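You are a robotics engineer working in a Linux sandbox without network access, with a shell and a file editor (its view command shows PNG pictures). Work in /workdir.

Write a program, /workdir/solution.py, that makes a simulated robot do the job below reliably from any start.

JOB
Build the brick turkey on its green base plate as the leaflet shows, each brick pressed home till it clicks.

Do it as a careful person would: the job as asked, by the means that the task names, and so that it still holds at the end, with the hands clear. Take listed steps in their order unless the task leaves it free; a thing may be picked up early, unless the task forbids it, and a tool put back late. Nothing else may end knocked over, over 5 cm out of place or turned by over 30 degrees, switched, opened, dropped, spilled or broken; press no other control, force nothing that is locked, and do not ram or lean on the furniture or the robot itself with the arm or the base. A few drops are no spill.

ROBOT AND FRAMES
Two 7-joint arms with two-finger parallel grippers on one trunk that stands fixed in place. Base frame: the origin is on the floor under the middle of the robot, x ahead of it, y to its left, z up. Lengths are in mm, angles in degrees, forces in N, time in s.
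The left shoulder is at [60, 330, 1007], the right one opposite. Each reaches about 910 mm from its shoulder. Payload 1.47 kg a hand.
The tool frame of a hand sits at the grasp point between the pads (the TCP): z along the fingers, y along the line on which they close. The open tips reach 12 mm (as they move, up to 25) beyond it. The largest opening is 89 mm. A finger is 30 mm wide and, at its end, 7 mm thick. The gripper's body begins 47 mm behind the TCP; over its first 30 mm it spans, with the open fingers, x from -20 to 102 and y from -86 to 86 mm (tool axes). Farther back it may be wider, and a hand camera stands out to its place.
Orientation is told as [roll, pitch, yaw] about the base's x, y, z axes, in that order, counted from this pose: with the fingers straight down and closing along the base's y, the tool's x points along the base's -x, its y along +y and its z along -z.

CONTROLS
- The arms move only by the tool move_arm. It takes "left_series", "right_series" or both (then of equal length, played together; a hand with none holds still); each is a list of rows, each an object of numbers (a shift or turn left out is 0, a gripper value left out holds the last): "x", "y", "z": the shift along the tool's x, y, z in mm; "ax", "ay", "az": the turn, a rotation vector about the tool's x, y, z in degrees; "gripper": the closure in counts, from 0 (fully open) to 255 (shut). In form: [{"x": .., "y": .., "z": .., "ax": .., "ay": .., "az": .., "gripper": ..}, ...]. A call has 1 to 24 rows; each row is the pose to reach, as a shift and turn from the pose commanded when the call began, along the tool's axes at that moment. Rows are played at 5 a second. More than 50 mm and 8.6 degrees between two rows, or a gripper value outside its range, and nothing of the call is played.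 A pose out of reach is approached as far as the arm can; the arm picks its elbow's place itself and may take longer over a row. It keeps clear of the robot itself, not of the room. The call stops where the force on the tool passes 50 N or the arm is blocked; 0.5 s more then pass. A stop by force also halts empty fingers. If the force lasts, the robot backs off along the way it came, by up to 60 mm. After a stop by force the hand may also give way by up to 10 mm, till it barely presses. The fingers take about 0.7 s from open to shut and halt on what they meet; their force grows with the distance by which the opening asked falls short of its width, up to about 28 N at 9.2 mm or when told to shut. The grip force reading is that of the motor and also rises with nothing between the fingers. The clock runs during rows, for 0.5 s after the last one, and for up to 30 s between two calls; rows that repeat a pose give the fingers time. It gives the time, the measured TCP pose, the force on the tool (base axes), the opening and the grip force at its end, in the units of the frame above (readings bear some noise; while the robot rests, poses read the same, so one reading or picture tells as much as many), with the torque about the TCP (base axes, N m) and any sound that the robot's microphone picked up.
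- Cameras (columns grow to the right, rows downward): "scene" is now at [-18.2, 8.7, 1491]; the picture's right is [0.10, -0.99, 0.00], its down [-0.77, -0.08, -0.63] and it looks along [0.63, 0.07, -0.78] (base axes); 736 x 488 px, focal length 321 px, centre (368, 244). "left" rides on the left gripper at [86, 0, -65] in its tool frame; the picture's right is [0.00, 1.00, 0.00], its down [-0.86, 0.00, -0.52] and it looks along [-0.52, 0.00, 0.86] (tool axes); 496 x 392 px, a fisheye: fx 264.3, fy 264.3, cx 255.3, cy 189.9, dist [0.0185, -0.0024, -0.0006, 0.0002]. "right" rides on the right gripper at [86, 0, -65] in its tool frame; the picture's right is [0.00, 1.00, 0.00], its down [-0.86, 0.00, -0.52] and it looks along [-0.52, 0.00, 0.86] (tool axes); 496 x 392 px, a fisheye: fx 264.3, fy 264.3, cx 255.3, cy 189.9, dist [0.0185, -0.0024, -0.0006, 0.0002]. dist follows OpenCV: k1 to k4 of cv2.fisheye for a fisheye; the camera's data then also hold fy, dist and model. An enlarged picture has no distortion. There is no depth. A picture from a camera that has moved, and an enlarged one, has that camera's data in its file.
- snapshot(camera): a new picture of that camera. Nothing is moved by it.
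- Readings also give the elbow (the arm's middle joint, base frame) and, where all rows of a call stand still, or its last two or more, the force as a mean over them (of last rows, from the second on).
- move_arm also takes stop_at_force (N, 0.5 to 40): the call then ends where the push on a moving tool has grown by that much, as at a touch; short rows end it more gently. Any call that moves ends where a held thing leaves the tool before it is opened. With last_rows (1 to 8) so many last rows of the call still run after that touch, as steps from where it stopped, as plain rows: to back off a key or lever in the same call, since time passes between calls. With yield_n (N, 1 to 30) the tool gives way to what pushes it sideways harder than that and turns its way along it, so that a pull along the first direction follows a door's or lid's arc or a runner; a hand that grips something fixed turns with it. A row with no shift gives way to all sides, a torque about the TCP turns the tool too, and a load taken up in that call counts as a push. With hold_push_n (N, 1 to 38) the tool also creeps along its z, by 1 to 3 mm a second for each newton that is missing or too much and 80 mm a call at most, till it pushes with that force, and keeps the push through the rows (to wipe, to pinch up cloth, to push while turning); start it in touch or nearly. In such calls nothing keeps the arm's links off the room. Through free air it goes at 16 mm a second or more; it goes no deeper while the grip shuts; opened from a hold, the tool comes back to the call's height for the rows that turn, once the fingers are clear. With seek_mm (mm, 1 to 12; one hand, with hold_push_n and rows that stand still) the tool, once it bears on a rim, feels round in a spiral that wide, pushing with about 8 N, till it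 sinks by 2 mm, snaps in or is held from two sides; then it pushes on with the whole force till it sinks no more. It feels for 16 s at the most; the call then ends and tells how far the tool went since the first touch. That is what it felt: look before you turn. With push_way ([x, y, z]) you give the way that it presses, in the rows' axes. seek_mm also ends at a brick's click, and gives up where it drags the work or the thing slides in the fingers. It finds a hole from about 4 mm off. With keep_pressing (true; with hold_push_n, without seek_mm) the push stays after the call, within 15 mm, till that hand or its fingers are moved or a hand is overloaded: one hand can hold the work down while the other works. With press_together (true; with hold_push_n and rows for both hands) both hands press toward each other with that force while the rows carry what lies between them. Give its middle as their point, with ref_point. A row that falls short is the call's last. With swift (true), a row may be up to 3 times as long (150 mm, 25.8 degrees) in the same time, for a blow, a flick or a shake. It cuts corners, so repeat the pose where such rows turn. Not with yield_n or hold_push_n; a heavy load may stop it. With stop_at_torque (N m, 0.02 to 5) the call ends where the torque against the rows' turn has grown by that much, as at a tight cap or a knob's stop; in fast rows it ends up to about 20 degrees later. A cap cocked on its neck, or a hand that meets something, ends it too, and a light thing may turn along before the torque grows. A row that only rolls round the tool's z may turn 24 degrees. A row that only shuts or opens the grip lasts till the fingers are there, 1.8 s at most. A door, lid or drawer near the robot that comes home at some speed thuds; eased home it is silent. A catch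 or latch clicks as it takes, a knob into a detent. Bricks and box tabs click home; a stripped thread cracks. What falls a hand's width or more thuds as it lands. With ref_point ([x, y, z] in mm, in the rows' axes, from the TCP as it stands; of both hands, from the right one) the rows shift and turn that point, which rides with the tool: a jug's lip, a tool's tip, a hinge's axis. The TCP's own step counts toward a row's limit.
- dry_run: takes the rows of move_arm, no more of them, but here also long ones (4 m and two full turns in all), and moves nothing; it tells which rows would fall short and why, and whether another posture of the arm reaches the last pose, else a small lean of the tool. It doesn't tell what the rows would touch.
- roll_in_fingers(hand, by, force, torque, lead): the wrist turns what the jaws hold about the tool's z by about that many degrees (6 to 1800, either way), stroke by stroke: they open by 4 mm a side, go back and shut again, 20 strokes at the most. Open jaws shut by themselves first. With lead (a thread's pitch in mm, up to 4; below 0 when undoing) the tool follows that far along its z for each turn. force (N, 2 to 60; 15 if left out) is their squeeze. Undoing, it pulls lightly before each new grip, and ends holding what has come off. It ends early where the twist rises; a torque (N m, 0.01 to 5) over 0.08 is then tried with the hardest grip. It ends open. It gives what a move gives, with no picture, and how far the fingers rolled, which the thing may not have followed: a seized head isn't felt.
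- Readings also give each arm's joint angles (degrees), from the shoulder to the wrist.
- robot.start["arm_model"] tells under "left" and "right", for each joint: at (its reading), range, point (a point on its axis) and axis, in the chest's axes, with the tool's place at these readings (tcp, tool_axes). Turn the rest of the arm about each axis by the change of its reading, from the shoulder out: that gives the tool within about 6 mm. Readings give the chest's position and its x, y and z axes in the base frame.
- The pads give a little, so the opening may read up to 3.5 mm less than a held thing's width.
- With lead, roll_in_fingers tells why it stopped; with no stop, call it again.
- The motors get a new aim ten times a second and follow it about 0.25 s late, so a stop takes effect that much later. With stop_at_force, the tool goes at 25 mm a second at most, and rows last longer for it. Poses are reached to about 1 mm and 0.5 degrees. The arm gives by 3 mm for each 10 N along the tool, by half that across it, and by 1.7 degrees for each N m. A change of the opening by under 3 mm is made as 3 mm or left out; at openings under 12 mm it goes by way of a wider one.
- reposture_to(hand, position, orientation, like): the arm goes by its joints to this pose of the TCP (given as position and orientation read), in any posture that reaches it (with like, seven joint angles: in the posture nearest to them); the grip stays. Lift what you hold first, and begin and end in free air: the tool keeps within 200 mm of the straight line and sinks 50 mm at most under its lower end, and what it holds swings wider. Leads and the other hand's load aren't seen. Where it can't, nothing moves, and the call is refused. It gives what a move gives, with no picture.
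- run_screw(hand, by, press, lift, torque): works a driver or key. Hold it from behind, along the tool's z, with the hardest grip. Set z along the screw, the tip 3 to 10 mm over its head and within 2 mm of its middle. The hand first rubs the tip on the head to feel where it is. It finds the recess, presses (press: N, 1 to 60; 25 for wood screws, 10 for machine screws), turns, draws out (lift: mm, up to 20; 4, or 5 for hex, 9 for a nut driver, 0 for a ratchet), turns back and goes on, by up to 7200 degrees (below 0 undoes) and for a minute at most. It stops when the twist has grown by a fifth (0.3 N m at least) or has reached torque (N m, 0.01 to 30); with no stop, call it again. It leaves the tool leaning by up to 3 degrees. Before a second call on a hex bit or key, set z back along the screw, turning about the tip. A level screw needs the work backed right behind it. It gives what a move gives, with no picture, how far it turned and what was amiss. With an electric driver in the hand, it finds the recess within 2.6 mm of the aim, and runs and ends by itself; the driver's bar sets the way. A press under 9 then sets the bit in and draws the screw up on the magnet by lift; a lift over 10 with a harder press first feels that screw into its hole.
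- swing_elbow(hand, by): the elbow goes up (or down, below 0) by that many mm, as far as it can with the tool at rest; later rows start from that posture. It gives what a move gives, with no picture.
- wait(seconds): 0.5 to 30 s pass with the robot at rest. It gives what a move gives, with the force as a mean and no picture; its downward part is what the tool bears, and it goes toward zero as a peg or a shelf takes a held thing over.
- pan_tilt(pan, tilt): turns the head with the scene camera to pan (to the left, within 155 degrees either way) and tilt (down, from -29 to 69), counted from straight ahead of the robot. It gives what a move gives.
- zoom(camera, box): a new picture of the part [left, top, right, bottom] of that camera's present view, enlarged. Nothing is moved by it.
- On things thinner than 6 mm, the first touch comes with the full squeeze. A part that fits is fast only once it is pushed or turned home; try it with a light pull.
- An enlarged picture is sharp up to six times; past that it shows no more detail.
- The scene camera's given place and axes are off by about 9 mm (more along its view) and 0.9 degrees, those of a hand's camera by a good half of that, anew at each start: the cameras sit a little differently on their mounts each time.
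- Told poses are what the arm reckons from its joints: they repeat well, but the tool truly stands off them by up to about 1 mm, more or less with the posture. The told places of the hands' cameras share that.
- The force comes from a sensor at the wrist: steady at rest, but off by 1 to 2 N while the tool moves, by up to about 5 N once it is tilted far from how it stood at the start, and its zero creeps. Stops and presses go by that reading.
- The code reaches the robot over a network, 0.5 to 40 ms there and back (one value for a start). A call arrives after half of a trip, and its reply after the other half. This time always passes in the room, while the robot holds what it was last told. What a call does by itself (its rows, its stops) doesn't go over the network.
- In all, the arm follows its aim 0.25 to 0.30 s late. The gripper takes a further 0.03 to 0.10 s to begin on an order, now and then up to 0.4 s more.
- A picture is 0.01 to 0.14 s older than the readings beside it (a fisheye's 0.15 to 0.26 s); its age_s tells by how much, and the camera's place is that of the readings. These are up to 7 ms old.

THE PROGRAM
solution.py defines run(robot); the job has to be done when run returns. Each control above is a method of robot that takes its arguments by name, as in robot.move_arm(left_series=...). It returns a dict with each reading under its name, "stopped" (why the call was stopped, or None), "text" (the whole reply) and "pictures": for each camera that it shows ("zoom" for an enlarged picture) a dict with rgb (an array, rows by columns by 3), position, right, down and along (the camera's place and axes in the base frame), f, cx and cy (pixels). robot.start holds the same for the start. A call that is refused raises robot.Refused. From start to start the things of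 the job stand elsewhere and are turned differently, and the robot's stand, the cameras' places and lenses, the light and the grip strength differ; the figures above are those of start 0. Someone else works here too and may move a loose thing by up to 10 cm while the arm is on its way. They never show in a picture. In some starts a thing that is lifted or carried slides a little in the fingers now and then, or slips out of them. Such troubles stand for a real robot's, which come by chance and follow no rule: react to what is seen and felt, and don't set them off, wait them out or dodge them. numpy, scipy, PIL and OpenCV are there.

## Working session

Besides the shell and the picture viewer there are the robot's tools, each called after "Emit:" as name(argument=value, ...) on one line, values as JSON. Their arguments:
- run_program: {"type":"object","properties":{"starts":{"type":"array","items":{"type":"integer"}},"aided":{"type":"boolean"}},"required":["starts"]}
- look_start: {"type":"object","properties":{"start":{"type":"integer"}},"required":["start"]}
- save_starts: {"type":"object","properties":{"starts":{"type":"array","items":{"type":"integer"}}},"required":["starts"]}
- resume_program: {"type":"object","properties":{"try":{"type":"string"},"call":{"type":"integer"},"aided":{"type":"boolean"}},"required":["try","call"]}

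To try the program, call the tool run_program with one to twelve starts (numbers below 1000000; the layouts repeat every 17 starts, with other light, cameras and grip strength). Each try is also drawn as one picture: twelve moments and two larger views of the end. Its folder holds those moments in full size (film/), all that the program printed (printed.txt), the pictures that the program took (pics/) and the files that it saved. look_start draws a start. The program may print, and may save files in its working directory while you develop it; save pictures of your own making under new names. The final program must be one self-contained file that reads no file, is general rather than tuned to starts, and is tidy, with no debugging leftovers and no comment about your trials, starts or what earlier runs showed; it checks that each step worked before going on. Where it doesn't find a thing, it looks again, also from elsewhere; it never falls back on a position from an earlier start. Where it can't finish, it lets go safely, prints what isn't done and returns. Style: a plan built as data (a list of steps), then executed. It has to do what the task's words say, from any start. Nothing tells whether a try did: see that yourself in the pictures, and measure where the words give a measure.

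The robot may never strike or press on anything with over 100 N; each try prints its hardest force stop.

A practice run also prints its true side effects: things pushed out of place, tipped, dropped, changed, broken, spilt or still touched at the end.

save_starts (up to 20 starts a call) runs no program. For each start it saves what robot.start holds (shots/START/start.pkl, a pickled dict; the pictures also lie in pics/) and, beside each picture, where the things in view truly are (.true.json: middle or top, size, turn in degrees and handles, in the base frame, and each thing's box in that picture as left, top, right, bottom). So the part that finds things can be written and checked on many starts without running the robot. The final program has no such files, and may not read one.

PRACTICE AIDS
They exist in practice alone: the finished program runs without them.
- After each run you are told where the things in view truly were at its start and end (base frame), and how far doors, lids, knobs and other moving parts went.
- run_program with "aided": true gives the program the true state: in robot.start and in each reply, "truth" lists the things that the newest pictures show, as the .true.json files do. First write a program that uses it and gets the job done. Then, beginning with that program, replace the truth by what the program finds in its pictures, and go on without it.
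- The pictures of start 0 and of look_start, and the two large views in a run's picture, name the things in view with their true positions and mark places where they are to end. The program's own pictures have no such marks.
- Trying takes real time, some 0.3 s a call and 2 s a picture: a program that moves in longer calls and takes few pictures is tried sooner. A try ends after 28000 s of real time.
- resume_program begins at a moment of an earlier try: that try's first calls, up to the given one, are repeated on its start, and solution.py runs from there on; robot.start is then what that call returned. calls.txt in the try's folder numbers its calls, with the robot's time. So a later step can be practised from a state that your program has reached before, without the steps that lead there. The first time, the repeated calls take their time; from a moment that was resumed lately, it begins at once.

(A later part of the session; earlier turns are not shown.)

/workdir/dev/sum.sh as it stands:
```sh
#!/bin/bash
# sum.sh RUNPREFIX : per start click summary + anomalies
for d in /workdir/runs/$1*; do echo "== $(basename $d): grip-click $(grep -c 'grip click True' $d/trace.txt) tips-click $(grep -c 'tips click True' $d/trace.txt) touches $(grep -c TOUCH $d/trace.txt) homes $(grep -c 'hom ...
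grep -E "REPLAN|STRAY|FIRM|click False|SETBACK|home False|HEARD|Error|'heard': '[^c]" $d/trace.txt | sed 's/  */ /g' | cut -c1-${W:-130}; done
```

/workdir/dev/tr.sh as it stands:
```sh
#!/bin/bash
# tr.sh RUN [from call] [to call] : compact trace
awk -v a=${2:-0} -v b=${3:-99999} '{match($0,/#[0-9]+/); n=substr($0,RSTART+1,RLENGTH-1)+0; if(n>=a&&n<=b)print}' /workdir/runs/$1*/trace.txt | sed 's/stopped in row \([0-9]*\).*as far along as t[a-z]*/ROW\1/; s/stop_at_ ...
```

```bash
cd /workdir && W=170 dev/sum.sh 027_start53; cat runs/027_start53/printed.txt; W=170 dev/sum.sh 027_start52; cat runs/027_start52/printed.txt
```

```text
== 027_start53: grip-click 13 tips-click 2 touches 17 homes 15 setdowns 22
[91 #54] SETBACK in attach dropped
[234 #139] SETBACK in set_down stopped in row 4 (left hand): the held thing left the tool; the commanded pose is now the measured one
[411 #246] SETBACK in do the orange 2x4 plate doesn't go on
[429 #256] STRAY [591.99 -4.22] ['orange 2x4 plate'] last ('black round brick', '[514.5 95.1 748.6] yaw 57.5 tilt [ 0.2 -1.3]')
[434 #259] STRAY [591.99 -4.22] ['orange 2x4 plate'] last ('orange 2x4 plate', '[616.8 22.5 759.3] yaw 147.1 tilt [ 0.7 -0.8]')
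[445 #267] SETBACK in pick the fingers didn't close on the orange 2x4 plate
[466 #279] STRAY [592.96 -3.65] ['orange 2x4 plate'] last ('black round brick', '[514.4 95.2 748.7] yaw 58.3 tilt [ 0.8 -1.6]')
[470 #282] STRAY [592.96 -3.65] ['orange 2x4 plate'] last ('orange 2x4 plate', '[617.6 21.5 758. ] yaw 140.9 tilt [ 0.7 -1.9]')
[511 #307] PRESSED step 2 (orange 2x4 plate) grip click False [-0.21 -0.33 2.74 -0.41 0.21 0.2 ]
[524 #317] PRESSED step 2 (orange 2x4 plate) tips click False 
[562 #344] PRESSED step 3 (brown 2x4 brick) grip click False [-0.52 -0.52 -2.03 -0.82 0.11 -0.04]
[614 #380] SETBACK in attach dropped
[635 #390] STRAY [591.47 -4.67] ['red 2x3 brick'] last ('red 2x3 brick', '[573.2 -38.9 777.6] yaw 145.0 tilt [0.3 0.9]')
[677 #418] SETBACK in attach stopped in row 10 (left hand): the held thing left the tool; the commanded pose is now the measured one
[764 #471] SETBACK in attach dropped
[790 #488] SETBACK in attach stopped in row 5 (left hand): the held thing left the tool; the commanded pose is now the measured one
[981 #600] SETBACK in attach dropped
[91 #54] step 2 (orange 2x4 plate): dropped
[234 #139] step 2 (orange 2x4 plate): stopped in row 4 (left hand): the held thing left the tool; the commanded pose is now the measured one
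[411 #246] step 2 (orange 2x4 plate): the orange 2x4 plate doesn't go on
[445 #267] step 2 (orange 2x4 plate): the fingers didn't close on the orange 2x4 plate
[614 #380] step 4 (red 2x3 brick): dropped
[677 #418] step 4 (red 2x3 brick): stopped in row 10 (left hand): the held thing left the tool; the commanded pose is now the measured one
[764 #471] step 6 (orange 2x4 brick): dropped
[790 #488] step 6 (orange 2x4 brick): stopped in row 5 (left hand): the held thing left the tool; the commanded pose is now the measured one
[981 #600] step 7 (yellow sloped brick): dropped
The turkey is built.
== 027_start52: grip-click 0 tips-click 0 touches 0 homes 0 setdowns 1
[71 #38] STRAY [485.02 144.34] ['brown 2x4 brick'] last ('brown 2x4 brick', '[500.8 129.1 746.8] yaw 137.5 tilt [ 0.3 -12.1]')
[124 #66] SETBACK in attach dropped
[149 #76] STRAY [485.12 140.22] ['brown 2x4 brick'] last ('brown 2x4 brick', '[500.9 128.9 746.8] yaw 137.6 tilt [ 0.2 -12.1]')
[149 #76] SETBACK in do no orange 2x4 plate can be taken
[179 #86] STRAY [487.1 155.28] ['orange 2x4 plate', 'brown 2x4 brick'] last ('brown 2x4 brick', '[500.5 129.1 746.4] yaw 137.3 tilt [ 0.3 -11.7]')
[185 #89] STRAY [602.38 6.41] ['orange 2x4 plate'] last ('brown 2x4 brick', '[500.5 129.1 746.4] yaw 137.3 tilt [ 0.3 -11.7]')
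[193 #92] STRAY [602.38 6.41] ['orange 2x4 plate'] last ('brown 2x4 brick', '[500.5 129.1 746.4] yaw 137.3 tilt [ 0.3 -11.7]')
[203 #96] STRAY [602.38 6.41] ['orange 2x4 plate'] last ('brown 2x4 brick', '[500.5 129.1 746.4] yaw 137.3 tilt [ 0.3 -11.7]')
[230 #110] STRAY [ 495.1 -213.72] ['orange 2x4 plate'] last ('brown 2x4 brick', '[500.5 129.1 746.4] yaw 137.3 tilt [ 0.3 -11.7]')
[234 #113] STRAY [ 665.1 -213.72] ['orange 2x4 plate'] last ('brown 2x4 brick', '[500.5 129.1 746.4] yaw 137.3 tilt [ 0.3 -11.7]')
[236 #116] STRAY [ 835.1 -213.72] ['orange 2x4 plate'] last ('brown 2x4 brick', '[500.5 129.1 746.4] yaw 137.3 tilt [ 0.3 -11.7]')
[240 #119] STRAY [495.1 -43.72] ['orange 2x4 plate'] last ('brown 2x4 brick', '[500.5 129.1 746.4] yaw 137.3 tilt [ 0.3 -11.7]')
[243 #122] STRAY [665.1 -43.72] ['orange 2x4 plate'] last ('brown 2x4 brick', '[500.5 129.1 746.4] yaw 137.3 tilt [ 0.3 -11.7]')
[248 #125] STRAY [835.1 -43.72] ['orange 2x4 plate'] last ('brown 2x4 brick', '[500.5 129.1 746.4] yaw 137.3 tilt [ 0.3 -11.7]')
[259 #130] STRAY [495.1 126.28] ['orange 2x4 plate'] last ('brown 2x4 brick', '[500.5 129.1 746.4] yaw 137.3 tilt [ 0.3 -11.7]')
[261 #133] STRAY [665.1 126.28] ['orange 2x4 plate'] last ('brown 2x4 brick', '[500.5 129.1 746.4] yaw 137.3 tilt [ 0.3 -11.7]')
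[267 #136] STRAY [835.1 126.28] ['orange 2x4 plate'] last ('brown 2x4 brick', '[500.5 129.1 746.4] yaw 137.3 tilt [ 0.3 -11.7]')
[271 #139] STRAY [495.1 296.28] ['orange 2x4 plate'] last ('brown 2x4 brick', '[500.5 129.1 746.4] yaw 137.3 tilt [ 0.3 -11.7]')
[274 #142] STRAY [665.1 296.28] ['orange 2x4 plate'] last ('brown 2x4 brick', '[500.5 129.1 746.4] yaw 137.3 tilt [ 0.3 -11.7]')
[277 #145] STRAY [835.1 296.28] ['orange 2x4 plate'] last ('brown 2x4 brick', '[500.5 129.1 746.4] yaw 137.3 tilt [ 0.3 -11.7]')
[281 #148] STRAY [495.1 466.28] ['orange 2x4 plate'] last ('brown 2x4 brick', '[500.5 129.1 746.4] yaw 137.3 tilt [ 0.3 -11.7]')
[284 #151] STRAY [665.1 466.28] ['orange 2x4 plate'] last ('brown 2x4 brick', '[500.5 129.1 746.4] yaw 137.3 tilt [ 0.3 -11.7]')
[287 #154] STRAY [835.1 466.28] ['orange 2x4 plate'] last ('brown 2x4 brick', '[500.5 129.1 746.4] yaw 137.3 tilt [ 0.3 -11.7]')
[287 #154] SETBACK in do no orange 2x4 plate is in view
[313 #164] STRAY [485.04 143.33] ['orange 2x4 plate', 'brown 2x4 brick'] last ('brown 2x4 brick', '[501. 129. 747.] yaw 137.5 tilt [ 0.2 -12. ]')
[318 #167] STRAY [602.52 6.34] ['orange 2x4 plate'] last ('brown 2x4 brick', '[501. 129. 747.] yaw 137.5 tilt [ 0.2 -12. ]')
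[325 #170] STRAY [602.52 6.34] ['orange 2x4 plate'] last ('brown 2x4 brick', '[501. 129. 747.] yaw 137.5 tilt [ 0.2 -12. ]')
[335 #174] STRAY [602.52 6.34] ['orange 2x4 plate'] last ('brown 2x4 brick', '[501. 129. 747.] yaw 137.5 tilt [ 0.2 -12. ]')
[348 #179] STRAY [ 495.04 -213.67] ['orange 2x4 plate'] last ('brown 2x4 brick', '[501. 129. 747.] yaw 137.5 tilt [ 0.2 -12. ]')
[351 #182] STRAY [ 665.04 -213.67] ['orange 2x4 plate'] last ('brown 2x4 brick', '[501. 129. 747.] yaw 137.5 tilt [ 0.2 -12. ]')
[354 #185] STRAY [ 835.04 -213.67] ['orange 2x4 plate'] last ('brown 2x4 brick', '[501. 129. 747.] yaw 137.5 tilt [ 0.2 -12. ]')
[358 #188] STRAY [495.04 -43.67] ['orange 2x4 plate'] last ('brown 2x4 brick', '[501. 129. 747.] yaw 137.5 tilt [ 0.2 -12. ]')
[361 #191] STRAY [665.04 -43.67] ['orange 2x4 plate'] last ('brown 2x4 brick', '[501. 129. 747.] yaw 137.5 tilt [ 0.2 -12. ]')
[366 #194] STRAY [835.04 -43.67] ['orange 2x4 plate'] last ('brown 2x4 brick', '[501. 129. 747.] yaw 137.5 tilt [ 0.2 -12. ]')
[375 #198] STRAY [495.04 126.33] ['orange 2x4 plate'] last ('brown 2x4 brick', '[501. 129. 747.] yaw 137.5 tilt [ 0.2 -12. ]')
[378 #201] STRAY [665.04 126.33] ['orange 2x4 plate'] last ('brown 2x4 brick', '[501. 129. 747.] yaw 137.5 tilt [ 0.2 -12. ]')
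[384 #204] STRAY [835.04 126.33] ['orange 2x4 plate'] last ('brown 2x4 brick', '[501. 129. 747.] yaw 137.5 tilt [ 0.2 -12. ]')
[388 #207] STRAY [495.04 296.33] ['orange 2x4 plate'] last ('brown 2x4 brick', '[501. 129. 747.] yaw 137.5 tilt [ 0.2 -12. ]')
[390 #210] STRAY [665.04 296.33] ['orange 2x4 plate'] last ('brown 2x4 brick', '[501. 129. 747.] yaw 137.5 tilt [ 0.2 -12. ]')
[393 #213] STRAY [835.04 296.33] ['orange 2x4 plate'] last ('brown 2x4 brick', '[501. 129. 747.] yaw 137.5 tilt [ 0.2 -12. ]')
[396 #216] STRAY [495.04 466.33] ['orange 2x4 plate'] last ('brown 2x4 brick', '[501. 129. 747.] yaw 137.5 tilt [ 0.2 -12. ]')
[400 #219] STRAY [665.04 466.33] ['orange 2x4 plate'] last ('brown 2x4 brick', '[501. 129. 747.] yaw 137.5 tilt [ 0.2 -12. ]')
[402 #222] STRAY [835.04 466.33] ['orange 2x4 plate'] last ('brown 2x4 brick', '[501. 129. 747.] yaw 137.5 tilt [ 0.2 -12. ]')
[402 #222] SETBACK in do no orange 2x4 plate is in view
[428 #232] STRAY [484.12 140.37] ['orange 2x4 plate', 'brown 2x4 brick'] last ('brown 2x4 brick', '[501.1 129.2 746.9] yaw -42.4 tilt [ 0.3 -12.2]')
[440 #235] STRAY [602.55 6.42] ['orange 2x4 plate'] last ('brown 2x4 brick', '[501.1 129.2 746.9] yaw -42.4 tilt [ 0.3 -12.2]')
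[447 #238] STRAY [602.55 6.42] ['orange 2x4 plate'] last ('brown 2x4 brick', '[501.1 129.2 746.9] yaw -42.4 tilt [ 0.3 -12.2]')
[457 #242] STRAY [602.55 6.42] ['orange 2x4 plate'] last ('brown 2x4 brick', '[501.1 129.2 746.9] yaw -42.4 tilt [ 0.3 -12.2]')
[470 #247] STRAY [ 495.12 -213.63] ['orange 2x4 plate'] last ('brown 2x4 brick', '[501.1 129.2 746.9] yaw -42.4 tilt [ 0.3 -12.2]')
[472 #250] STRAY [ 665.12 -213.63] ['orange 2x4 plate'] last ('brown 2x4 brick', '[501.1 129.2 746.9] yaw -42.4 tilt [ 0.3 -12.2]')
[475 #253] STRAY [ 835.12 -213.63] ['orange 2x4 plate'] last ('brown 2x4 brick', '[501.1 129.2 746.9] yaw -42.4 tilt [ 0.3 -12.2]')
[479 #256] STRAY [495.12 -43.63] ['orange 2x4 plate'] last ('brown 2x4 brick', '[501.1 129.2 746.9] yaw -42.4 tilt [ 0.3 -12.2]')
[481 #259] STRAY [665.12 -43.63] ['orange 2x4 plate'] last ('brown 2x4 brick', '[501.1 129.2 746.9] yaw -42.4 tilt [ 0.3 -12.2]')
[486 #262] STRAY [835.12 -43.63] ['orange 2x4 plate'] last ('brown 2x4 brick', '[501.1 129.2 746.9] yaw -42.4 tilt [ 0.3 -12.2]')
[501 #267] STRAY [495.12 126.37] ['orange 2x4 plate'] last ('brown 2x4 brick', '[501.1 129.2 746.9] yaw -42.4 tilt [ 0.3 -12.2]')
[504 #270] STRAY [665.12 126.37] ['orange 2x4 plate'] last ('brown 2x4 brick', '[501.1 129.2 746.9] yaw -42.4 tilt [ 0.3 -12.2]')
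[510 #273] STRAY [835.12 126.37] ['orange 2x4 plate'] last ('brown 2x4 brick', '[501.1 129.2 746.9] yaw -42.4 tilt [ 0.3 -12.2]')
[514 #276] STRAY [495.12 296.37] ['orange 2x4 plate'] last ('brown 2x4 brick', '[501.1 129.2 746.9] yaw -42.4 tilt [ 0.3 -12.2]')
[517 #279] STRAY [665.12 296.37] ['orange 2x4 plate'] last ('brown 2x4 brick', '[501.1 129.2 746.9] yaw -42.4 tilt [ 0.3 -12.2]')
[519 #282] STRAY [835.12 296.37] ['orange 2x4 plate'] last ('brown 2x4 brick', '[501.1 129.2 746.9] yaw -42.4 tilt [ 0.3 -12.2]')
[524 #285] STRAY [495.12 466.37] ['orange 2x4 plate'] last ('brown 2x4 brick', '[501.1 129.2 746.9] yaw -42.4 tilt [ 0.3 -12.2]')
[527 #288] STRAY [665.12 466.37] ['orange 2x4 plate'] last ('brown 2x4 brick', '[501.1 129.2 746.9] yaw -42.4 tilt [ 0.3 -12.2]')
[530 #291] STRAY [835.12 466.37] ['orange 2x4 plate'] last ('brown 2x4 brick', '[501.1 129.2 746.9] yaw -42.4 tilt [ 0.3 -12.2]')
[530 #291] SETBACK in do no orange 2x4 plate is in view
[552 #301] STRAY [485.12 153.43] ['orange 2x4 plate', 'brown 2x4 brick'] last ('brown 2x4 brick', '[501.1 129.1 746.8] yaw 137.4 tilt [ 0.5 -11.9]')
[557 #304] STRAY [602.69 6.41] ['orange 2x4 plate'] last ('brown 2x4 brick', '[501.1 129.1 746.8] yaw 137.4 tilt [ 0.5 -11.9]')
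[564 #307] STRAY [602.69 6.41] ['orange 2x4 plate'] last ('brown 2x4 brick', '[501.1 129.1 746.8] yaw 137.4 tilt [ 0.5 -11.9]')
[574 #311] STRAY [602.69 6.41] ['orange 2x4 plate'] last ('brown 2x4 brick', '[501.1 129.1 746.8] yaw 137.4 tilt [ 0.5 -11.9]')
[588 #316] STRAY [ 495.12 -213.57] ['orange 2x4 plate'] last ('brown 2x4 brick', '[501.1 129.1 746.8] yaw 137.4 tilt [ 0.5 -11.9]')
[590 #319] STRAY [ 665.12 -213.57] ['orange 2x4 plate'] last ('brown 2x4 brick', '[501.1 129.1 746.8] yaw 137.4 tilt [ 0.5 -11.9]')
[593 #322] STRAY [ 835.12 -213.57] ['orange 2x4 plate'] last ('brown 2x4 brick', '[501.1 129.1 746.8] yaw 137.4 tilt [ 0.5 -11.9]')
[597 #325] STRAY [495.12 -43.57] ['orange 2x4 plate'] last ('brown 2x4 brick', '[501.1 129.1 746.8] yaw 137.4 tilt [ 0.5 -11.9]')
[600 #328] STRAY [665.12 -43.57] ['orange 2x4 plate'] last ('brown 2x4 brick', '[501.1 129.1 746.8] yaw 137.4 tilt [ 0.5 -11.9]')
[606 #331] STRAY [835.12 -43.57] ['orange 2x4 plate'] last ('brown 2x4 brick', '[501.1 129.1 746.8] yaw 137.4 tilt [ 0.5 -11.9]')
[616 #335] STRAY [495.12 126.43] ['orange 2x4 plate'] last ('brown 2x4 brick', '[501.1 129.1 746.8] yaw 137.4 tilt [ 0.5 -11.9]')
[618 #338] STRAY [665.12 126.43] ['orange 2x4 plate'] last ('brown 2x4 brick', '[501.1 129.1 746.8] yaw 137.4 tilt [ 0.5 -11.9]')
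[623 #341] STRAY [835.12 126.43] ['orange 2x4 plate'] last ('brown 2x4 brick', '[501.1 129.1 746.8] yaw 137.4 tilt [ 0.5 -11.9]')
[627 #344] STRAY [495.12 296.43] ['orange 2x4 plate'] last ('brown 2x4 brick', '[501.1 129.1 746.8] yaw 137.4 tilt [ 0.5 -11.9]')
[630 #347] STRAY [665.12 296.43] ['orange 2x4 plate'] last ('brown 2x4 brick', '[501.1 129.1 746.8] yaw 137.4 tilt [ 0.5 -11.9]')
[632 #350] STRAY [835.12 296.43] ['orange 2x4 plate'] last ('brown 2x4 brick', '[501.1 129.1 746.8] yaw 137.4 tilt [ 0.5 -11.9]')
[637 #353] STRAY [495.12 466.43] ['orange 2x4 plate'] last ('brown 2x4 brick', '[501.1 129.1 746.8] yaw 137.4 tilt [ 0.5 -11.9]')
[639 #356] STRAY [665.12 466.43] ['orange 2x4 plate'] last ('brown 2x4 brick', '[501.1 129.1 746.8] yaw 137.4 tilt [ 0.5 -11.9]')
[642 #359] STRAY [835.12 466.43] ['orange 2x4 plate'] last ('brown 2x4 brick', '[501.1 129.1 746.8] yaw 137.4 tilt [ 0.5 -11.9]')
[642 #359] SETBACK in do no orange 2x4 plate is in view
[669 #369] STRAY [485.08 143.27] ['orange 2x4 plate', 'brown 2x4 brick'] last ('brown 2x4 brick', '[500.9 129. 746.9] yaw 137.5 tilt [ 0.3 -12. ]')
[674 #372] STRAY [602.54 6.42] ['orange 2x4 plate'] last ('brown 2x4 brick', '[500.9 129. 746.9] yaw 137.5 tilt [ 0.3 -12. ]')
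[681 #375] STRAY [602.54 6.42] ['orange 2x4 plate'] last ('brown 2x4 brick', '[500.9 129. 746.9] yaw 137.5 tilt [ 0.3 -12. ]')
[691 #379] STRAY [602.54 6.42] ['orange 2x4 plate'] last ('brown 2x4 brick', '[500.9 129. 746.9] yaw 137.5 tilt [ 0.3 -12. ]')
[705 #384] STRAY [ 495.08 -213.73] ['orange 2x4 plate'] last ('brown 2x4 brick', '[500.9 129. 746.9] yaw 137.5 tilt [ 0.3 -12. ]')
[707 #387] STRAY [ 665.08 -213.73] ['orange 2x4 plate'] last ('brown 2x4 brick', '[500.9 129. 746.9] yaw 137.5 tilt [ 0.3 -12. ]')
[710 #390] STRAY [ 835.08 -213.73] ['orange 2x4 plate'] last ('brown 2x4 brick', '[500.9 129. 746.9] yaw 137.5 tilt [ 0.3 -12. ]')
[713 #393] STRAY [495.08 -43.73] ['orange 2x4 plate'] last ('brown 2x4 brick', '[500.9 129. 746.9] yaw 137.5 tilt [ 0.3 -12. ]')
[716 #396] STRAY [665.08 -43.73] ['orange 2x4 plate'] last ('brown 2x4 brick', '[500.9 129. 746.9] yaw 137.5 tilt [ 0.3 -12. ]')
[722 #399] STRAY [835.08 -43.73] ['orange 2x4 plate'] last ('brown 2x4 brick', '[500.9 129. 746.9] yaw 137.5 tilt [ 0.3 -12. ]')
[736 #404] STRAY [495.08 126.27] ['orange 2x4 plate'] last ('brown 2x4 brick', '[500.9 129. 746.9] yaw 137.5 tilt [ 0.3 -12. ]')
[738 #407] STRAY [665.08 126.27] ['orange 2x4 plate'] last ('brown 2x4 brick', '[500.9 129. 746.9] yaw 137.5 tilt [ 0.3 -12. ]')
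[743 #410] STRAY [835.08 126.27] ['orange 2x4 plate'] last ('brown 2x4 brick', '[500.9 129. 746.9] yaw 137.5 tilt [ 0.3 -12. ]')
[747 #413] STRAY [495.08 296.27] ['orange 2x4 plate'] last ('brown 2x4 brick', '[500.9 129. 746.9] yaw 137.5 tilt [ 0.3 -12. ]')
[750 #416] STRAY [665.08 296.27] ['orange 2x4 plate'] last ('brown 2x4 brick', '[500.9 129. 746.9] yaw 137.5 tilt [ 0.3 -12. ]')
[752 #419] STRAY [835.08 296.27] ['orange 2x4 plate'] last ('brown 2x4 brick', '[500.9 129. 746.9] yaw 137.5 tilt [ 0.3 -12. ]')
[756 #422] STRAY [495.08 466.27] ['orange 2x4 plate'] last ('brown 2x4 brick', '[500.9 129. 746.9] yaw 137.5 tilt [ 0.3 -12. ]')
[759 #425] STRAY [665.08 466.27] ['orange 2x4 plate'] last ('brown 2x4 brick', '[500.9 129. 746.9] yaw 137.5 tilt [ 0.3 -12. ]')
[761 #428] STRAY [835.08 466.27] ['orange 2x4 plate'] last ('brown 2x4 brick', '[500.9 129. 746.9] yaw 137.5 tilt [ 0.3 -12. ]')
[761 #428] SETBACK in do no orange 2x4 plate is in view
[786 #438] STRAY [486.06 154.34] ['orange 2x4 plate', 'brown 2x4 brick'] last ('brown 2x4 brick', '[500.9 128.9 746.6] yaw 137.3 tilt [ 0.2 -11.7]')
[791 #441] STRAY [602.55 6.39] ['orange 2x4 plate'] last ('brown 2x4 brick', '[500.9 128.9 746.6] yaw 137.3 tilt [ 0.2 -11.7]')
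[799 #444] STRAY [602.55 6.39] ['orange 2x4 plate'] last ('brown 2x4 brick', '[500.9 128.9 746.6] yaw 137.3 tilt [ 0.2 -11.7]')
[809 #448] STRAY [602.55 6.39] ['orange 2x4 plate'] last ('brown 2x4 brick', '[500.9 128.9 746.6] yaw 137.3 tilt [ 0.2 -11.7]')
[823 #453] STRAY [ 495.06 -213.66] ['orange 2x4 plate'] last ('brown 2x4 brick', '[500.9 128.9 746.6] yaw 137.3 tilt [ 0.2 -11.7]')
[827 #456] STRAY [ 665.06 -213.66] ['orange 2x4 plate'] last ('brown 2x4 brick', '[500.9 128.9 746.6] yaw 137.3 tilt [ 0.2 -11.7]')
[829 #459] STRAY [ 835.06 -213.66] ['orange 2x4 plate'] last ('brown 2x4 brick', '[500.9 128.9 746.6] yaw 137.3 tilt [ 0.2 -11.7]')
[832 #462] STRAY [495.06 -43.66] ['orange 2x4 plate'] last ('brown 2x4 brick', '[500.9 128.9 746.6] yaw 137.3 tilt [ 0.2 -11.7]')
[836 #465] STRAY [665.06 -43.66] ['orange 2x4 plate'] last ('brown 2x4 brick', '[500.9 128.9 746.6] yaw 137.3 tilt [ 0.2 -11.7]')
[841 #468] STRAY [835.06 -43.66] ['orange 2x4 plate'] last ('brown 2x4 brick', '[500.9 128.9 746.6] yaw 137.3 tilt [ 0.2 -11.7]')
[850 #472] STRAY [495.06 126.34] ['orange 2x4 plate'] last ('brown 2x4 brick', '[500.9 128.9 746.6] yaw 137.3 tilt [ 0.2 -11.7]')
[853 #475] STRAY [665.06 126.34] ['orange 2x4 plate'] last ('brown 2x4 brick', '[500.9 128.9 746.6] yaw 137.3 tilt [ 0.2 -11.7]')
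[858 #478] STRAY [835.06 126.34] ['orange 2x4 plate'] last ('brown 2x4 brick', '[500.9 128.9 746.6] yaw 137.3 tilt [ 0.2 -11.7]')
[861 #481] STRAY [495.06 296.34] ['orange 2x4 plate'] last ('brown 2x4 brick', '[500.9 128.9 746.6] yaw 137.3 tilt [ 0.2 -11.7]')
[864 #484] STRAY [665.06 296.34] ['orange 2x4 plate'] last ('brown 2x4 brick', '[500.9 128.9 746.6] yaw 137.3 tilt [ 0.2 -11.7]')
[866 #487] STRAY [835.06 296.34] ['orange 2x4 plate'] last ('brown 2x4 brick', '[500.9 128.9 746.6] yaw 137.3 tilt [ 0.2 -11.7]')
[871 #490] STRAY [495.06 466.34] ['orange 2x4 plate'] last ('brown 2x4 brick', '[500.9 128.9 746.6] yaw 137.3 tilt [ 0.2 -11.7]')
[874 #493] STRAY [665.06 466.34] ['orange 2x4 plate'] last ('brown 2x4 brick', '[500.9 128.9 746.6] yaw 137.3 tilt [ 0.2 -11.7]')
[876 #496] STRAY [835.06 466.34] ['orange 2x4 plate'] last ('brown 2x4 brick', '[500.9 128.9 746.6] yaw 137.3 tilt [ 0.2 -11.7]')
[876 #496] SETBACK in do no orange 2x4 plate is in view
[124 #66] step 2 (orange 2x4 plate): dropped
[149 #76] step 2 (orange 2x4 plate): no orange 2x4 plate can be taken
[287 #154] step 2 (orange 2x4 plate): no orange 2x4 plate is in view
[402 #222] step 2 (orange 2x4 plate): no orange 2x4 plate is in view
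[530 #291] step 2 (orange 2x4 plate): no orange 2x4 plate is in view
[642 #359] step 2 (orange 2x4 plate): no orange 2x4 plate is in view
[761 #428] step 2 (orange 2x4 plate): no orange 2x4 plate is in view
[876 #496] step 2 (orange 2x4 plate): no orange 2x4 plate is in view
Not done: step 2 (orange 2x4 plate), step 3 (brown 2x4 brick), step 3 (brown 2x4 brick), step 4 (red 2x3 brick), step 4 (red 2x3 brick), step 5 (brown 2x4 brick), step 6 (orange 2x4 brick), step 6 (orange 2x4 brick), step 7 (yellow 2x4 brick), step 7 (yellow sloped brick), step 7 (yellow sloped brick), step 8 (red 2x2 brick), step 9 (yellow 2x3 plate), step 10 (brown 2x2 brick), step 11 (black round brick)
```

```bash
cd /workdir && W=220 dev/tr.sh 027_start53 0 200 | grep -v "^.* move" | head -150
```

```text
[0 #0] empty
[2 #2] survey
[13 #9] spot green base plate 1 ('0.90 0.96', [-2.6, 0.5, -0.7, 0.3, -0.2, 147.5], '[638.4 -11. 749.3] yaw 147.5 tilt [0.2 0.2]')
[13 #12] base [638.4 -11. 749.3] yaw 147.5 tilt [0.2 0.2] level 749.2868748766016 hints [array([ 625.43, -426.09]), array([ 593.43, -177.09]), array([525.43, 92.91])] doubt []
[13 #12] calib
[21 #13] level
[22 #15] spot green base plate 1 None
[22 #15] spot green base plate 1 None
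[22 #15] spot green base plate 1 ('0.82 0.87', [-4.2, 2.5, 14.1, -0.5, -0.5, 0.0], '[634.3 -8.4 743.4] yaw 147.6 tilt [-0.3 -0.3]')
[22 #15] spot green base plate 1 ('0.82 0.87', [-4.2, 2.5, -5.9, -0.5, -0.5, 0.0], '[634.3 -8.4 743.4] yaw 147.6 tilt [-0.3 -0.3]')
[22 #15] spot green base plate 1 ('0.82 0.87', [-4.2, 2.5, -25.9, -0.5, -0.5, 0.0], '[634.3 -8.4 743.4] yaw 147.6 tilt [-0.3 -0.3]')
[22 #15] spot green base plate 1 None
[22 #15] spot green base plate 1 None
[27 #18] spot green base plate 1 ('0.88 0.95', [-0.1, 0.5, -0.4, -0.1, 0.0, -0.1], '[634.1 -7.9 743. ] yaw 147.5 tilt [-0.5 -0.3]')
[32 #21] spot green base plate 1 ('0.85 0.96', [-4.4, 4.4, -0.4, 0.0, 0.5, 0.1], '[629.8 -3.5 742.5] yaw 147.6 tilt [-0.5 0.2]')
[37 #24] spot green base plate 1 ('0.83 0.78', [4.4, 4.3, 0.7, 1.0, 0.2, -0.1], '[634.2 0.8 743.2] yaw 147.5 tilt [0.5 0.4]')
[37 #24] touch
[42 #27] calibrated right [ 2.02 1.28 -6.34 0.5 0.05 -0.16] [633.9 -3.4 748.2] yaw 147.7 tilt [0. 0.]
[42 #27] survey
[49 #32] spot green base plate 1 ('0.90 0.96', [4.7, -7.2, 1.3, 0.2, 0.1, -0.1], '[638.7 -10.6 749.5] yaw 147.5 tilt [0.2 0.1]')
[49 #36] base [633.9 -3.4 748.3] yaw 147.7 tilt [0. 0.] level 748.25 hints [] doubt []
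[49 #36] loose brown 2x4 brick [ 412.9 -189.8 748.4] yaw 98.7 tilt [ 0.2 -0.5]
[49 #36] loose brown 2x4 brick [ 583.4 -145. 748.9] yaw 65.5 tilt [ 0.2 -1.1]
[49 #36] loose brown 2x4 brick [ 607.8 -395. 748.6] yaw 93.6 tilt [-0.1 -0.9]
[49 #36] loose orange 2x4 brick [ 622.4 -299. 748.4] yaw 21.6 tilt [ 0. -0.3]
[49 #36] loose orange 2x4 brick [538.5 199.6 749.3] yaw 100.6 tilt [ 1.8 -0.2]
[49 #36] loose orange 2x4 plate [458.5 227.1 748.7] yaw 89.7 tilt [ 0.7 -0.3]
[49 #36] loose yellow 2x4 brick [442.3 452.1 741.7] yaw 32.6 tilt [1. 0.2]
[49 #36] loose red 2x3 brick [ 549.8 -253.2 748.5] yaw 80.0 tilt [ 0. -0.8]
[49 #36] loose red 2x3 brick [608.1 263.5 748.5] yaw 94.1 tilt [ 0. -0.8]
[49 #36] loose yellow 2x3 plate [662.6 338.8 748.3] yaw 150.5 tilt [-0. -0.1]
[49 #36] loose yellow sloped brick [409.4 79.8 748.4] yaw 32.2 tilt [ 0.3 -0.2]
[49 #36] loose brown 2x2 brick [590.2 106.6 749.4] yaw 1.5 tilt [ 2.9 -1.2]
[49 #36] loose red 2x2 brick [518.4 313.1 749.2] yaw 23.2 tilt [2.7 0. ]
[49 #36] loose yellow sloped brick [647.5 195.2 748.6] yaw -133.5 tilt [-1. 0.9]
[49 #36] loose black round brick [514.5 95.1 748.6] yaw 58.2 tilt [ 0.6 -1. ]
[49 #36] do step 2 (orange 2x4 plate)
[49 #36] touch
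[74 #43] spot green base plate 1 ('0.88 0.94', [-10.7, -5.0, -0.3, -0.1, 0.1, -0.6], '[593.2 -3.7 747.9] yaw 147.1 tilt [-0.1 0.1]')
[74 #43] pick
[74 #43] way right orange 2x4 plate [458.5 227.1 748.7] yaw 89.7 tilt [ 0.7 -0.3] cost 132 opening 43.4
[78 #46] spot orange 2x4 plate 1 ('0.91 0.94', [0.9, 0.3, -0.8, -0.9, -0.0, -0.3], '[459.4 227.4 747.9] yaw 89.4 tilt [-0.2 -0.3]')
[84 #50] held [ 0.2 -0.1 -26.3] yaw 179.9 tilt [ 0. -0.2] [43.6, 58.3, 18.8, 62.7, -18.0, 61.6, -26.9]
[84 #50] attach step 2 (orange 2x4 plate)
[91 #54] DROPPED step 2 (orange 2x4 plate)
[91 #54] SETBACK in attach dropped
[91 #54] empty
[92 #55] survey
[97 #59] spot green base plate 1 ('0.76 0.87', [-1.1, -0.5, 1.2, 0.1, 0.2, 0.1], '[592. -4.2 749.2] yaw 147.2 tilt [0.1 0.2]')
[97 #62] base [592. -4.2 749.2] yaw 147.2 tilt [0.1 0.2] level 748.25 hints [] doubt []
[97 #62] loose brown 2x4 brick [ 412.9 -189.8 748.4] yaw 98.7 tilt [ 0.1 -0.5]
[97 #62] loose orange 2x4 brick [ 622.4 -298.9 748.4] yaw 21.6 tilt [ 0.2 -0.3]
[97 #62] loose orange 2x4 brick [538.4 199.6 749.4] yaw 100.6 tilt [ 1.8 -0.2]
[97 #62] loose brown 2x4 brick [ 607.8 -395. 748.6] yaw 93.6 tilt [-0.1 -0.9]
[97 #62] loose brown 2x4 brick [ 583.5 -145.1 748.8] yaw 65.4 tilt [ 0. -1.]
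[97 #62] loose yellow 2x4 brick [442.3 452.1 741.7] yaw 32.6 tilt [1. 0.3]
[97 #62] loose red 2x3 brick [ 549.8 -253.2 748.5] yaw 80.0 tilt [ 0. -0.8]
[97 #62] loose red 2x3 brick [608.1 263.4 748.5] yaw 94.3 tilt [ 0. -0.8]
[97 #62] loose orange 2x4 plate [625.2 22.3 748.9] yaw 146.8 tilt [-0.2 -1. ]
[97 #62] loose yellow 2x3 plate [662.6 338.8 748.3] yaw 150.4 tilt [ 0.2 -0.1]
[97 #62] loose yellow sloped brick [409.4 79.8 748.4] yaw 32.4 tilt [ 0.3 -0.3]
[97 #62] loose brown 2x2 brick [590.2 106.7 749.4] yaw 1.6 tilt [ 3. -1.2]
[97 #62] loose red 2x2 brick [518.3 313.1 749.3] yaw 23.1 tilt [ 2.8 -0.1]
[97 #62] loose yellow sloped brick [647.7 195.3 748.5] yaw -133.5 tilt [-0.8 0.7]
[97 #62] loose black round brick [514.4 95.2 748.6] yaw 58.1 tilt [ 0.9 -1.1]
[97 #62] truth orange two-by-four building plate [617.0, 22.0, 764.0] 147.0 0 [759.0, 769.0]
[97 #62] do step 2 (orange 2x4 plate)
[97 #62] relocate step 2 (orange 2x4 plate)
[97 #62] relocate
[97 #62] pick
[97 #62] way left brown 2x2 brick [590.2 106.7 749.4] yaw 1.6 tilt [ 3. -1.2] cost 235 opening 43.4
[97 #62] calib
[118 #65] spot green base plate 1 ('0.76 0.87', [-4.1, -7.5, 9.8, 0.3, -0.1, 0.4], '[588. -11.7 759. ] yaw 147.6 tilt [0.4 0.1]')
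[122 #68] spot green base plate 1 ('0.72 0.81', [13.2, 4.5, 0.1, -0.4, 0.2, 0.0], '[601.1 -7.2 759.1] yaw 147.6 tilt [-0.1 0.3]')
[127 #71] spot green base plate 1 ('0.67 0.71', [-5.0, 12.6, 0.4, -0.2, -0.4, 0.0], '[596.1 5.4 759.4] yaw 147.7 tilt [-0.3 -0.1]')
[127 #71] calibrated left [ 2.51 2.91 14.36 0.15 -0.44 0.18] [592.3 -3.5 748.3] yaw 147.2 tilt [0. 0.]
[134 #75] spot brown 2x2 brick 1 ('0.94 0.99', [0.3, -0.4, -1.3, -2.6, 1.2, -1.4], '[590.5 106.3 748.2] yaw 0.1 tilt [ 0.4 -0. ]')
[138 #78] held [ 0.3 -0.7 -30.6] yaw -90.1 tilt [ 0.1 -2.9] [3.2, 35.3, 21.1, 103.9, -13.8, 42.4, -59.1]
[138 #78] set_down
[144 #82] relocate step 2 (orange 2x4 plate)
[144 #82] relocate
[144 #82] pick
[144 #82] way left brown 2x2 brick [660. 119.6 748.2] yaw 1.4 tilt [-0.1 -0.1] cost 0 opening 43.4
[149 #85] spot brown 2x2 brick 1 ('0.94 0.98', [-1.5, -0.5, 0.2, 0.4, 0.1, 0.3], '[658.5 119.1 748.3] yaw 1.8 tilt [0.3 0. ]')
[153 #88] held [ -0.1 -0.1 -32.1] yaw -89.8 tilt [0.1 0.2] [6.1, 45.9, 17.8, 83.9, -16.3, 52.7, -59.7]
[153 #88] set_down
[161 #92] relocate step 2 (orange 2x4 plate)
[161 #92] relocate
[161 #92] pick
[161 #92] way left brown 2x2 brick [660.5 119.9 748.4] yaw 1.7 tilt [-0.1 0.1] cost 0 opening 43.4
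[165 #95] spot brown 2x2 brick 1 ('0.93 0.98', [-1.2, 0.8, 0.1, 0.5, -0.1, 0.0], '[659.4 120.7 748.4] yaw 1.8 tilt [ 0.4 -0. ]')
[169 #98] held [ 0.1 -0.2 -31.2] yaw -90.0 tilt [-0. 0.1] [6.0, 46.1, 17.7, 83.6, -16.1, 52.8, -59.8]
[169 #98] set_down
[175 #102] relocate step 2 (orange 2x4 plate)
[175 #102] relocate
[175 #102] pick
[175 #102] way left brown 2x2 brick [660. 119.4 748.2] yaw 1.7 tilt [ 0. -0.] cost 0 opening 43.4
[180 #105] spot brown 2x2 brick 1 ('0.94 0.98', [-1.1, -0.7, 0.1, 0.4, 0.1, 0.1], '[658.8 118.7 748.2] yaw 1.9 tilt [0.4 0.1]')
[184 #108] held [ -0.2 0.3 -31.6] yaw -89.8 tilt [0. 0.2] [6.3, 46.1, 17.7, 83.5, -16.1, 53.0, -59.7]
[184 #108] set_down
[192 #112] relocate step 2 (orange 2x4 plate)
[192 #112] relocate
[192 #112] pick
[192 #112] way left brown 2x2 brick [661.1 120. 748. ] yaw 1.9 tilt [0. 0.] cost 0 opening 43.4
[196 #115] spot brown 2x2 brick 1 ('0.94 0.98', [-0.6, -0.2, 0.2, 0.4, -0.0, 0.1], '[660.5 119.8 748.3] yaw 1.9 tilt [ 0.4 -0. ]')
[200 #118] held [ 0.2 -0.2 -31.1] yaw -90.3 tilt [ 0.1 -0.2] [6.1, 46.2, 17.6, 83.5, -15.7, 52.6, -59.6]
[200 #118] set_down
[207 #122] relocate step 2 (orange 2x4 plate)
[207 #122] relocate
[207 #122] pick
[207 #122] way left brown 2x2 brick [660.7 120.5 747.9] yaw 1.9 tilt [0. 0.] cost 0 opening 43.4
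[212 #125] spot brown 2x2 brick 1 ('0.95 0.99', [-1.5, -0.4, 0.3, 0.4, 0.1, 0.3], '[659.2 120.1 748.3] yaw 2.3 tilt [0.4 0.1]')
[216 #128] held [ 0.4 -0.4 -31.2] yaw -90.0 tilt [ 0.1 -0.2] [6.1, 45.9, 17.6, 84.0, -15.7, 52.4, -59.6]
[216 #128] set_down
[224 #132] relocate step 2 (orange 2x4 plate)
[224 #132] relocate
[224 #132] pick
[224 #132] way left brown 2x2 brick [660.5 119.9 748.1] yaw 1.8 tilt [0. 0.1] cost 0 opening 43.4
[228 #135] spot brown 2x2 brick 1 ('0.94 0.97', [-1.4, -0.6, 0.0, 0.3, -0.0, -0.2], '[659.1 119.4 748.2] yaw 1.6 tilt [0.3 0.1]')
[232 #138] held [ -0.4 0.3 -31.7] yaw -90.1 tilt [0. 0.1] [6.3, 46.1, 17.5, 83.5, -15.9, 52.8, -60.0]
[232 #138] set_down
[234 #139] SETBACK in set_down stopped in row 4 (left hand): the held thing left the tool; the commanded pose is now the measured one
[234 #139] empty
[234 #140] survey
[238 #143] spot green base plate 1 ('0.77 0.87', [-0.4, -0.7, 1.1, 0.1, 0.2, -0.0], '[591.9 -4.2 749.3] yaw 147.2 tilt [0.1 0.2]')
[238 #146] base [591.9 -4.2 749.3] yaw 147.2 tilt [0.1 0.2] level 748.25 hints [] doubt []
[238 #146] loose orange 2x4 plate [625.2 22.3 748.9] yaw 146.8 tilt [-0.2 -1. ]
[238 #146] loose brown 2x4 brick [ 412.9 -189.7 748.4] yaw 98.8 tilt [ 0.1 -0.6]
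[238 #146] loose orange 2x4 brick [ 622.5 -299. 748.4] yaw 21.5 tilt [ 0.1 -0.2]
[238 #146] loose brown 2x4 brick [ 607.8 -395. 748.6] yaw 93.6 tilt [-0.1 -0.9]
[238 #146] loose brown 2x4 brick [ 583.4 -145. 748.9] yaw 65.6 tilt [ 0.2 -1.2]
[238 #146] loose orange 2x4 brick [538.5 199.6 749.3] yaw 100.6 tilt [ 1.8 -0.2]
[238 #146] loose yellow 2x4 brick [442.3 452.1 741.7] yaw 32.6 tilt [0.9 0.2]
[238 #146] loose red 2x3 brick [ 549.9 -253.2 748.5] yaw 79.9 tilt [-0. -0.8]
[238 #146] loose red 2x3 brick [608.1 263.5 748.5] yaw 94.1 tilt [ 0.1 -0.8]
[238 #146] loose yellow 2x3 plate [662.6 338.8 748.3] yaw 150.5 tilt [-0. -0.1]
[238 #146] loose yellow sloped brick [409.4 79.9 748.4] yaw 32.3 tilt [ 0.5 -0.2]
[238 #146] loose brown 2x2 brick [658.4 119. 749.5] yaw 2.9 tilt [ 2.9 -1.6]
[238 #146] loose red 2x2 brick [518.4 313.1 749.2] yaw 23.2 tilt [ 2.7 -0. ]
[238 #146] loose yellow sloped brick [647.7 195.3 748.6] yaw -133.5 tilt [-0.8 0.8]
[238 #146] loose black round brick [514.5 95.1 748.6] yaw 57.3 tilt [ 0.2 -1.2]
[238 #146] truth orange two-by-four building plate [617.0, 22.0, 764.0] 147.0 0 [759.0, 769.0]
[238 #146] do step 2 (orange 2x4 plate)
[238 #146] relocate step 2 (orange 2x4 plate)
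[238 #146] relocate
[238 #146] pick
[238 #146] way left brown 2x2 brick [658.4 119. 749.5] yaw 2.9 tilt [ 2.9 -1.6] cost 264 opening 43.4
[257 #149] spot brown 2x2 brick 1 ('0.94 0.97', [0.5, -0.7, -1.2, -2.6, 1.6, -1.1], '[658.8 118.3 748.3] yaw 1.9 tilt [0.3 0.1]')
[263 #152] held [ 0.8 0.2 -30.8] yaw -89.9 tilt [ 0. -2.7] [4.0, 45.7, 19.2, 85.1, -14.3, 50.8, -61.6]
[263 #152] set_down
```

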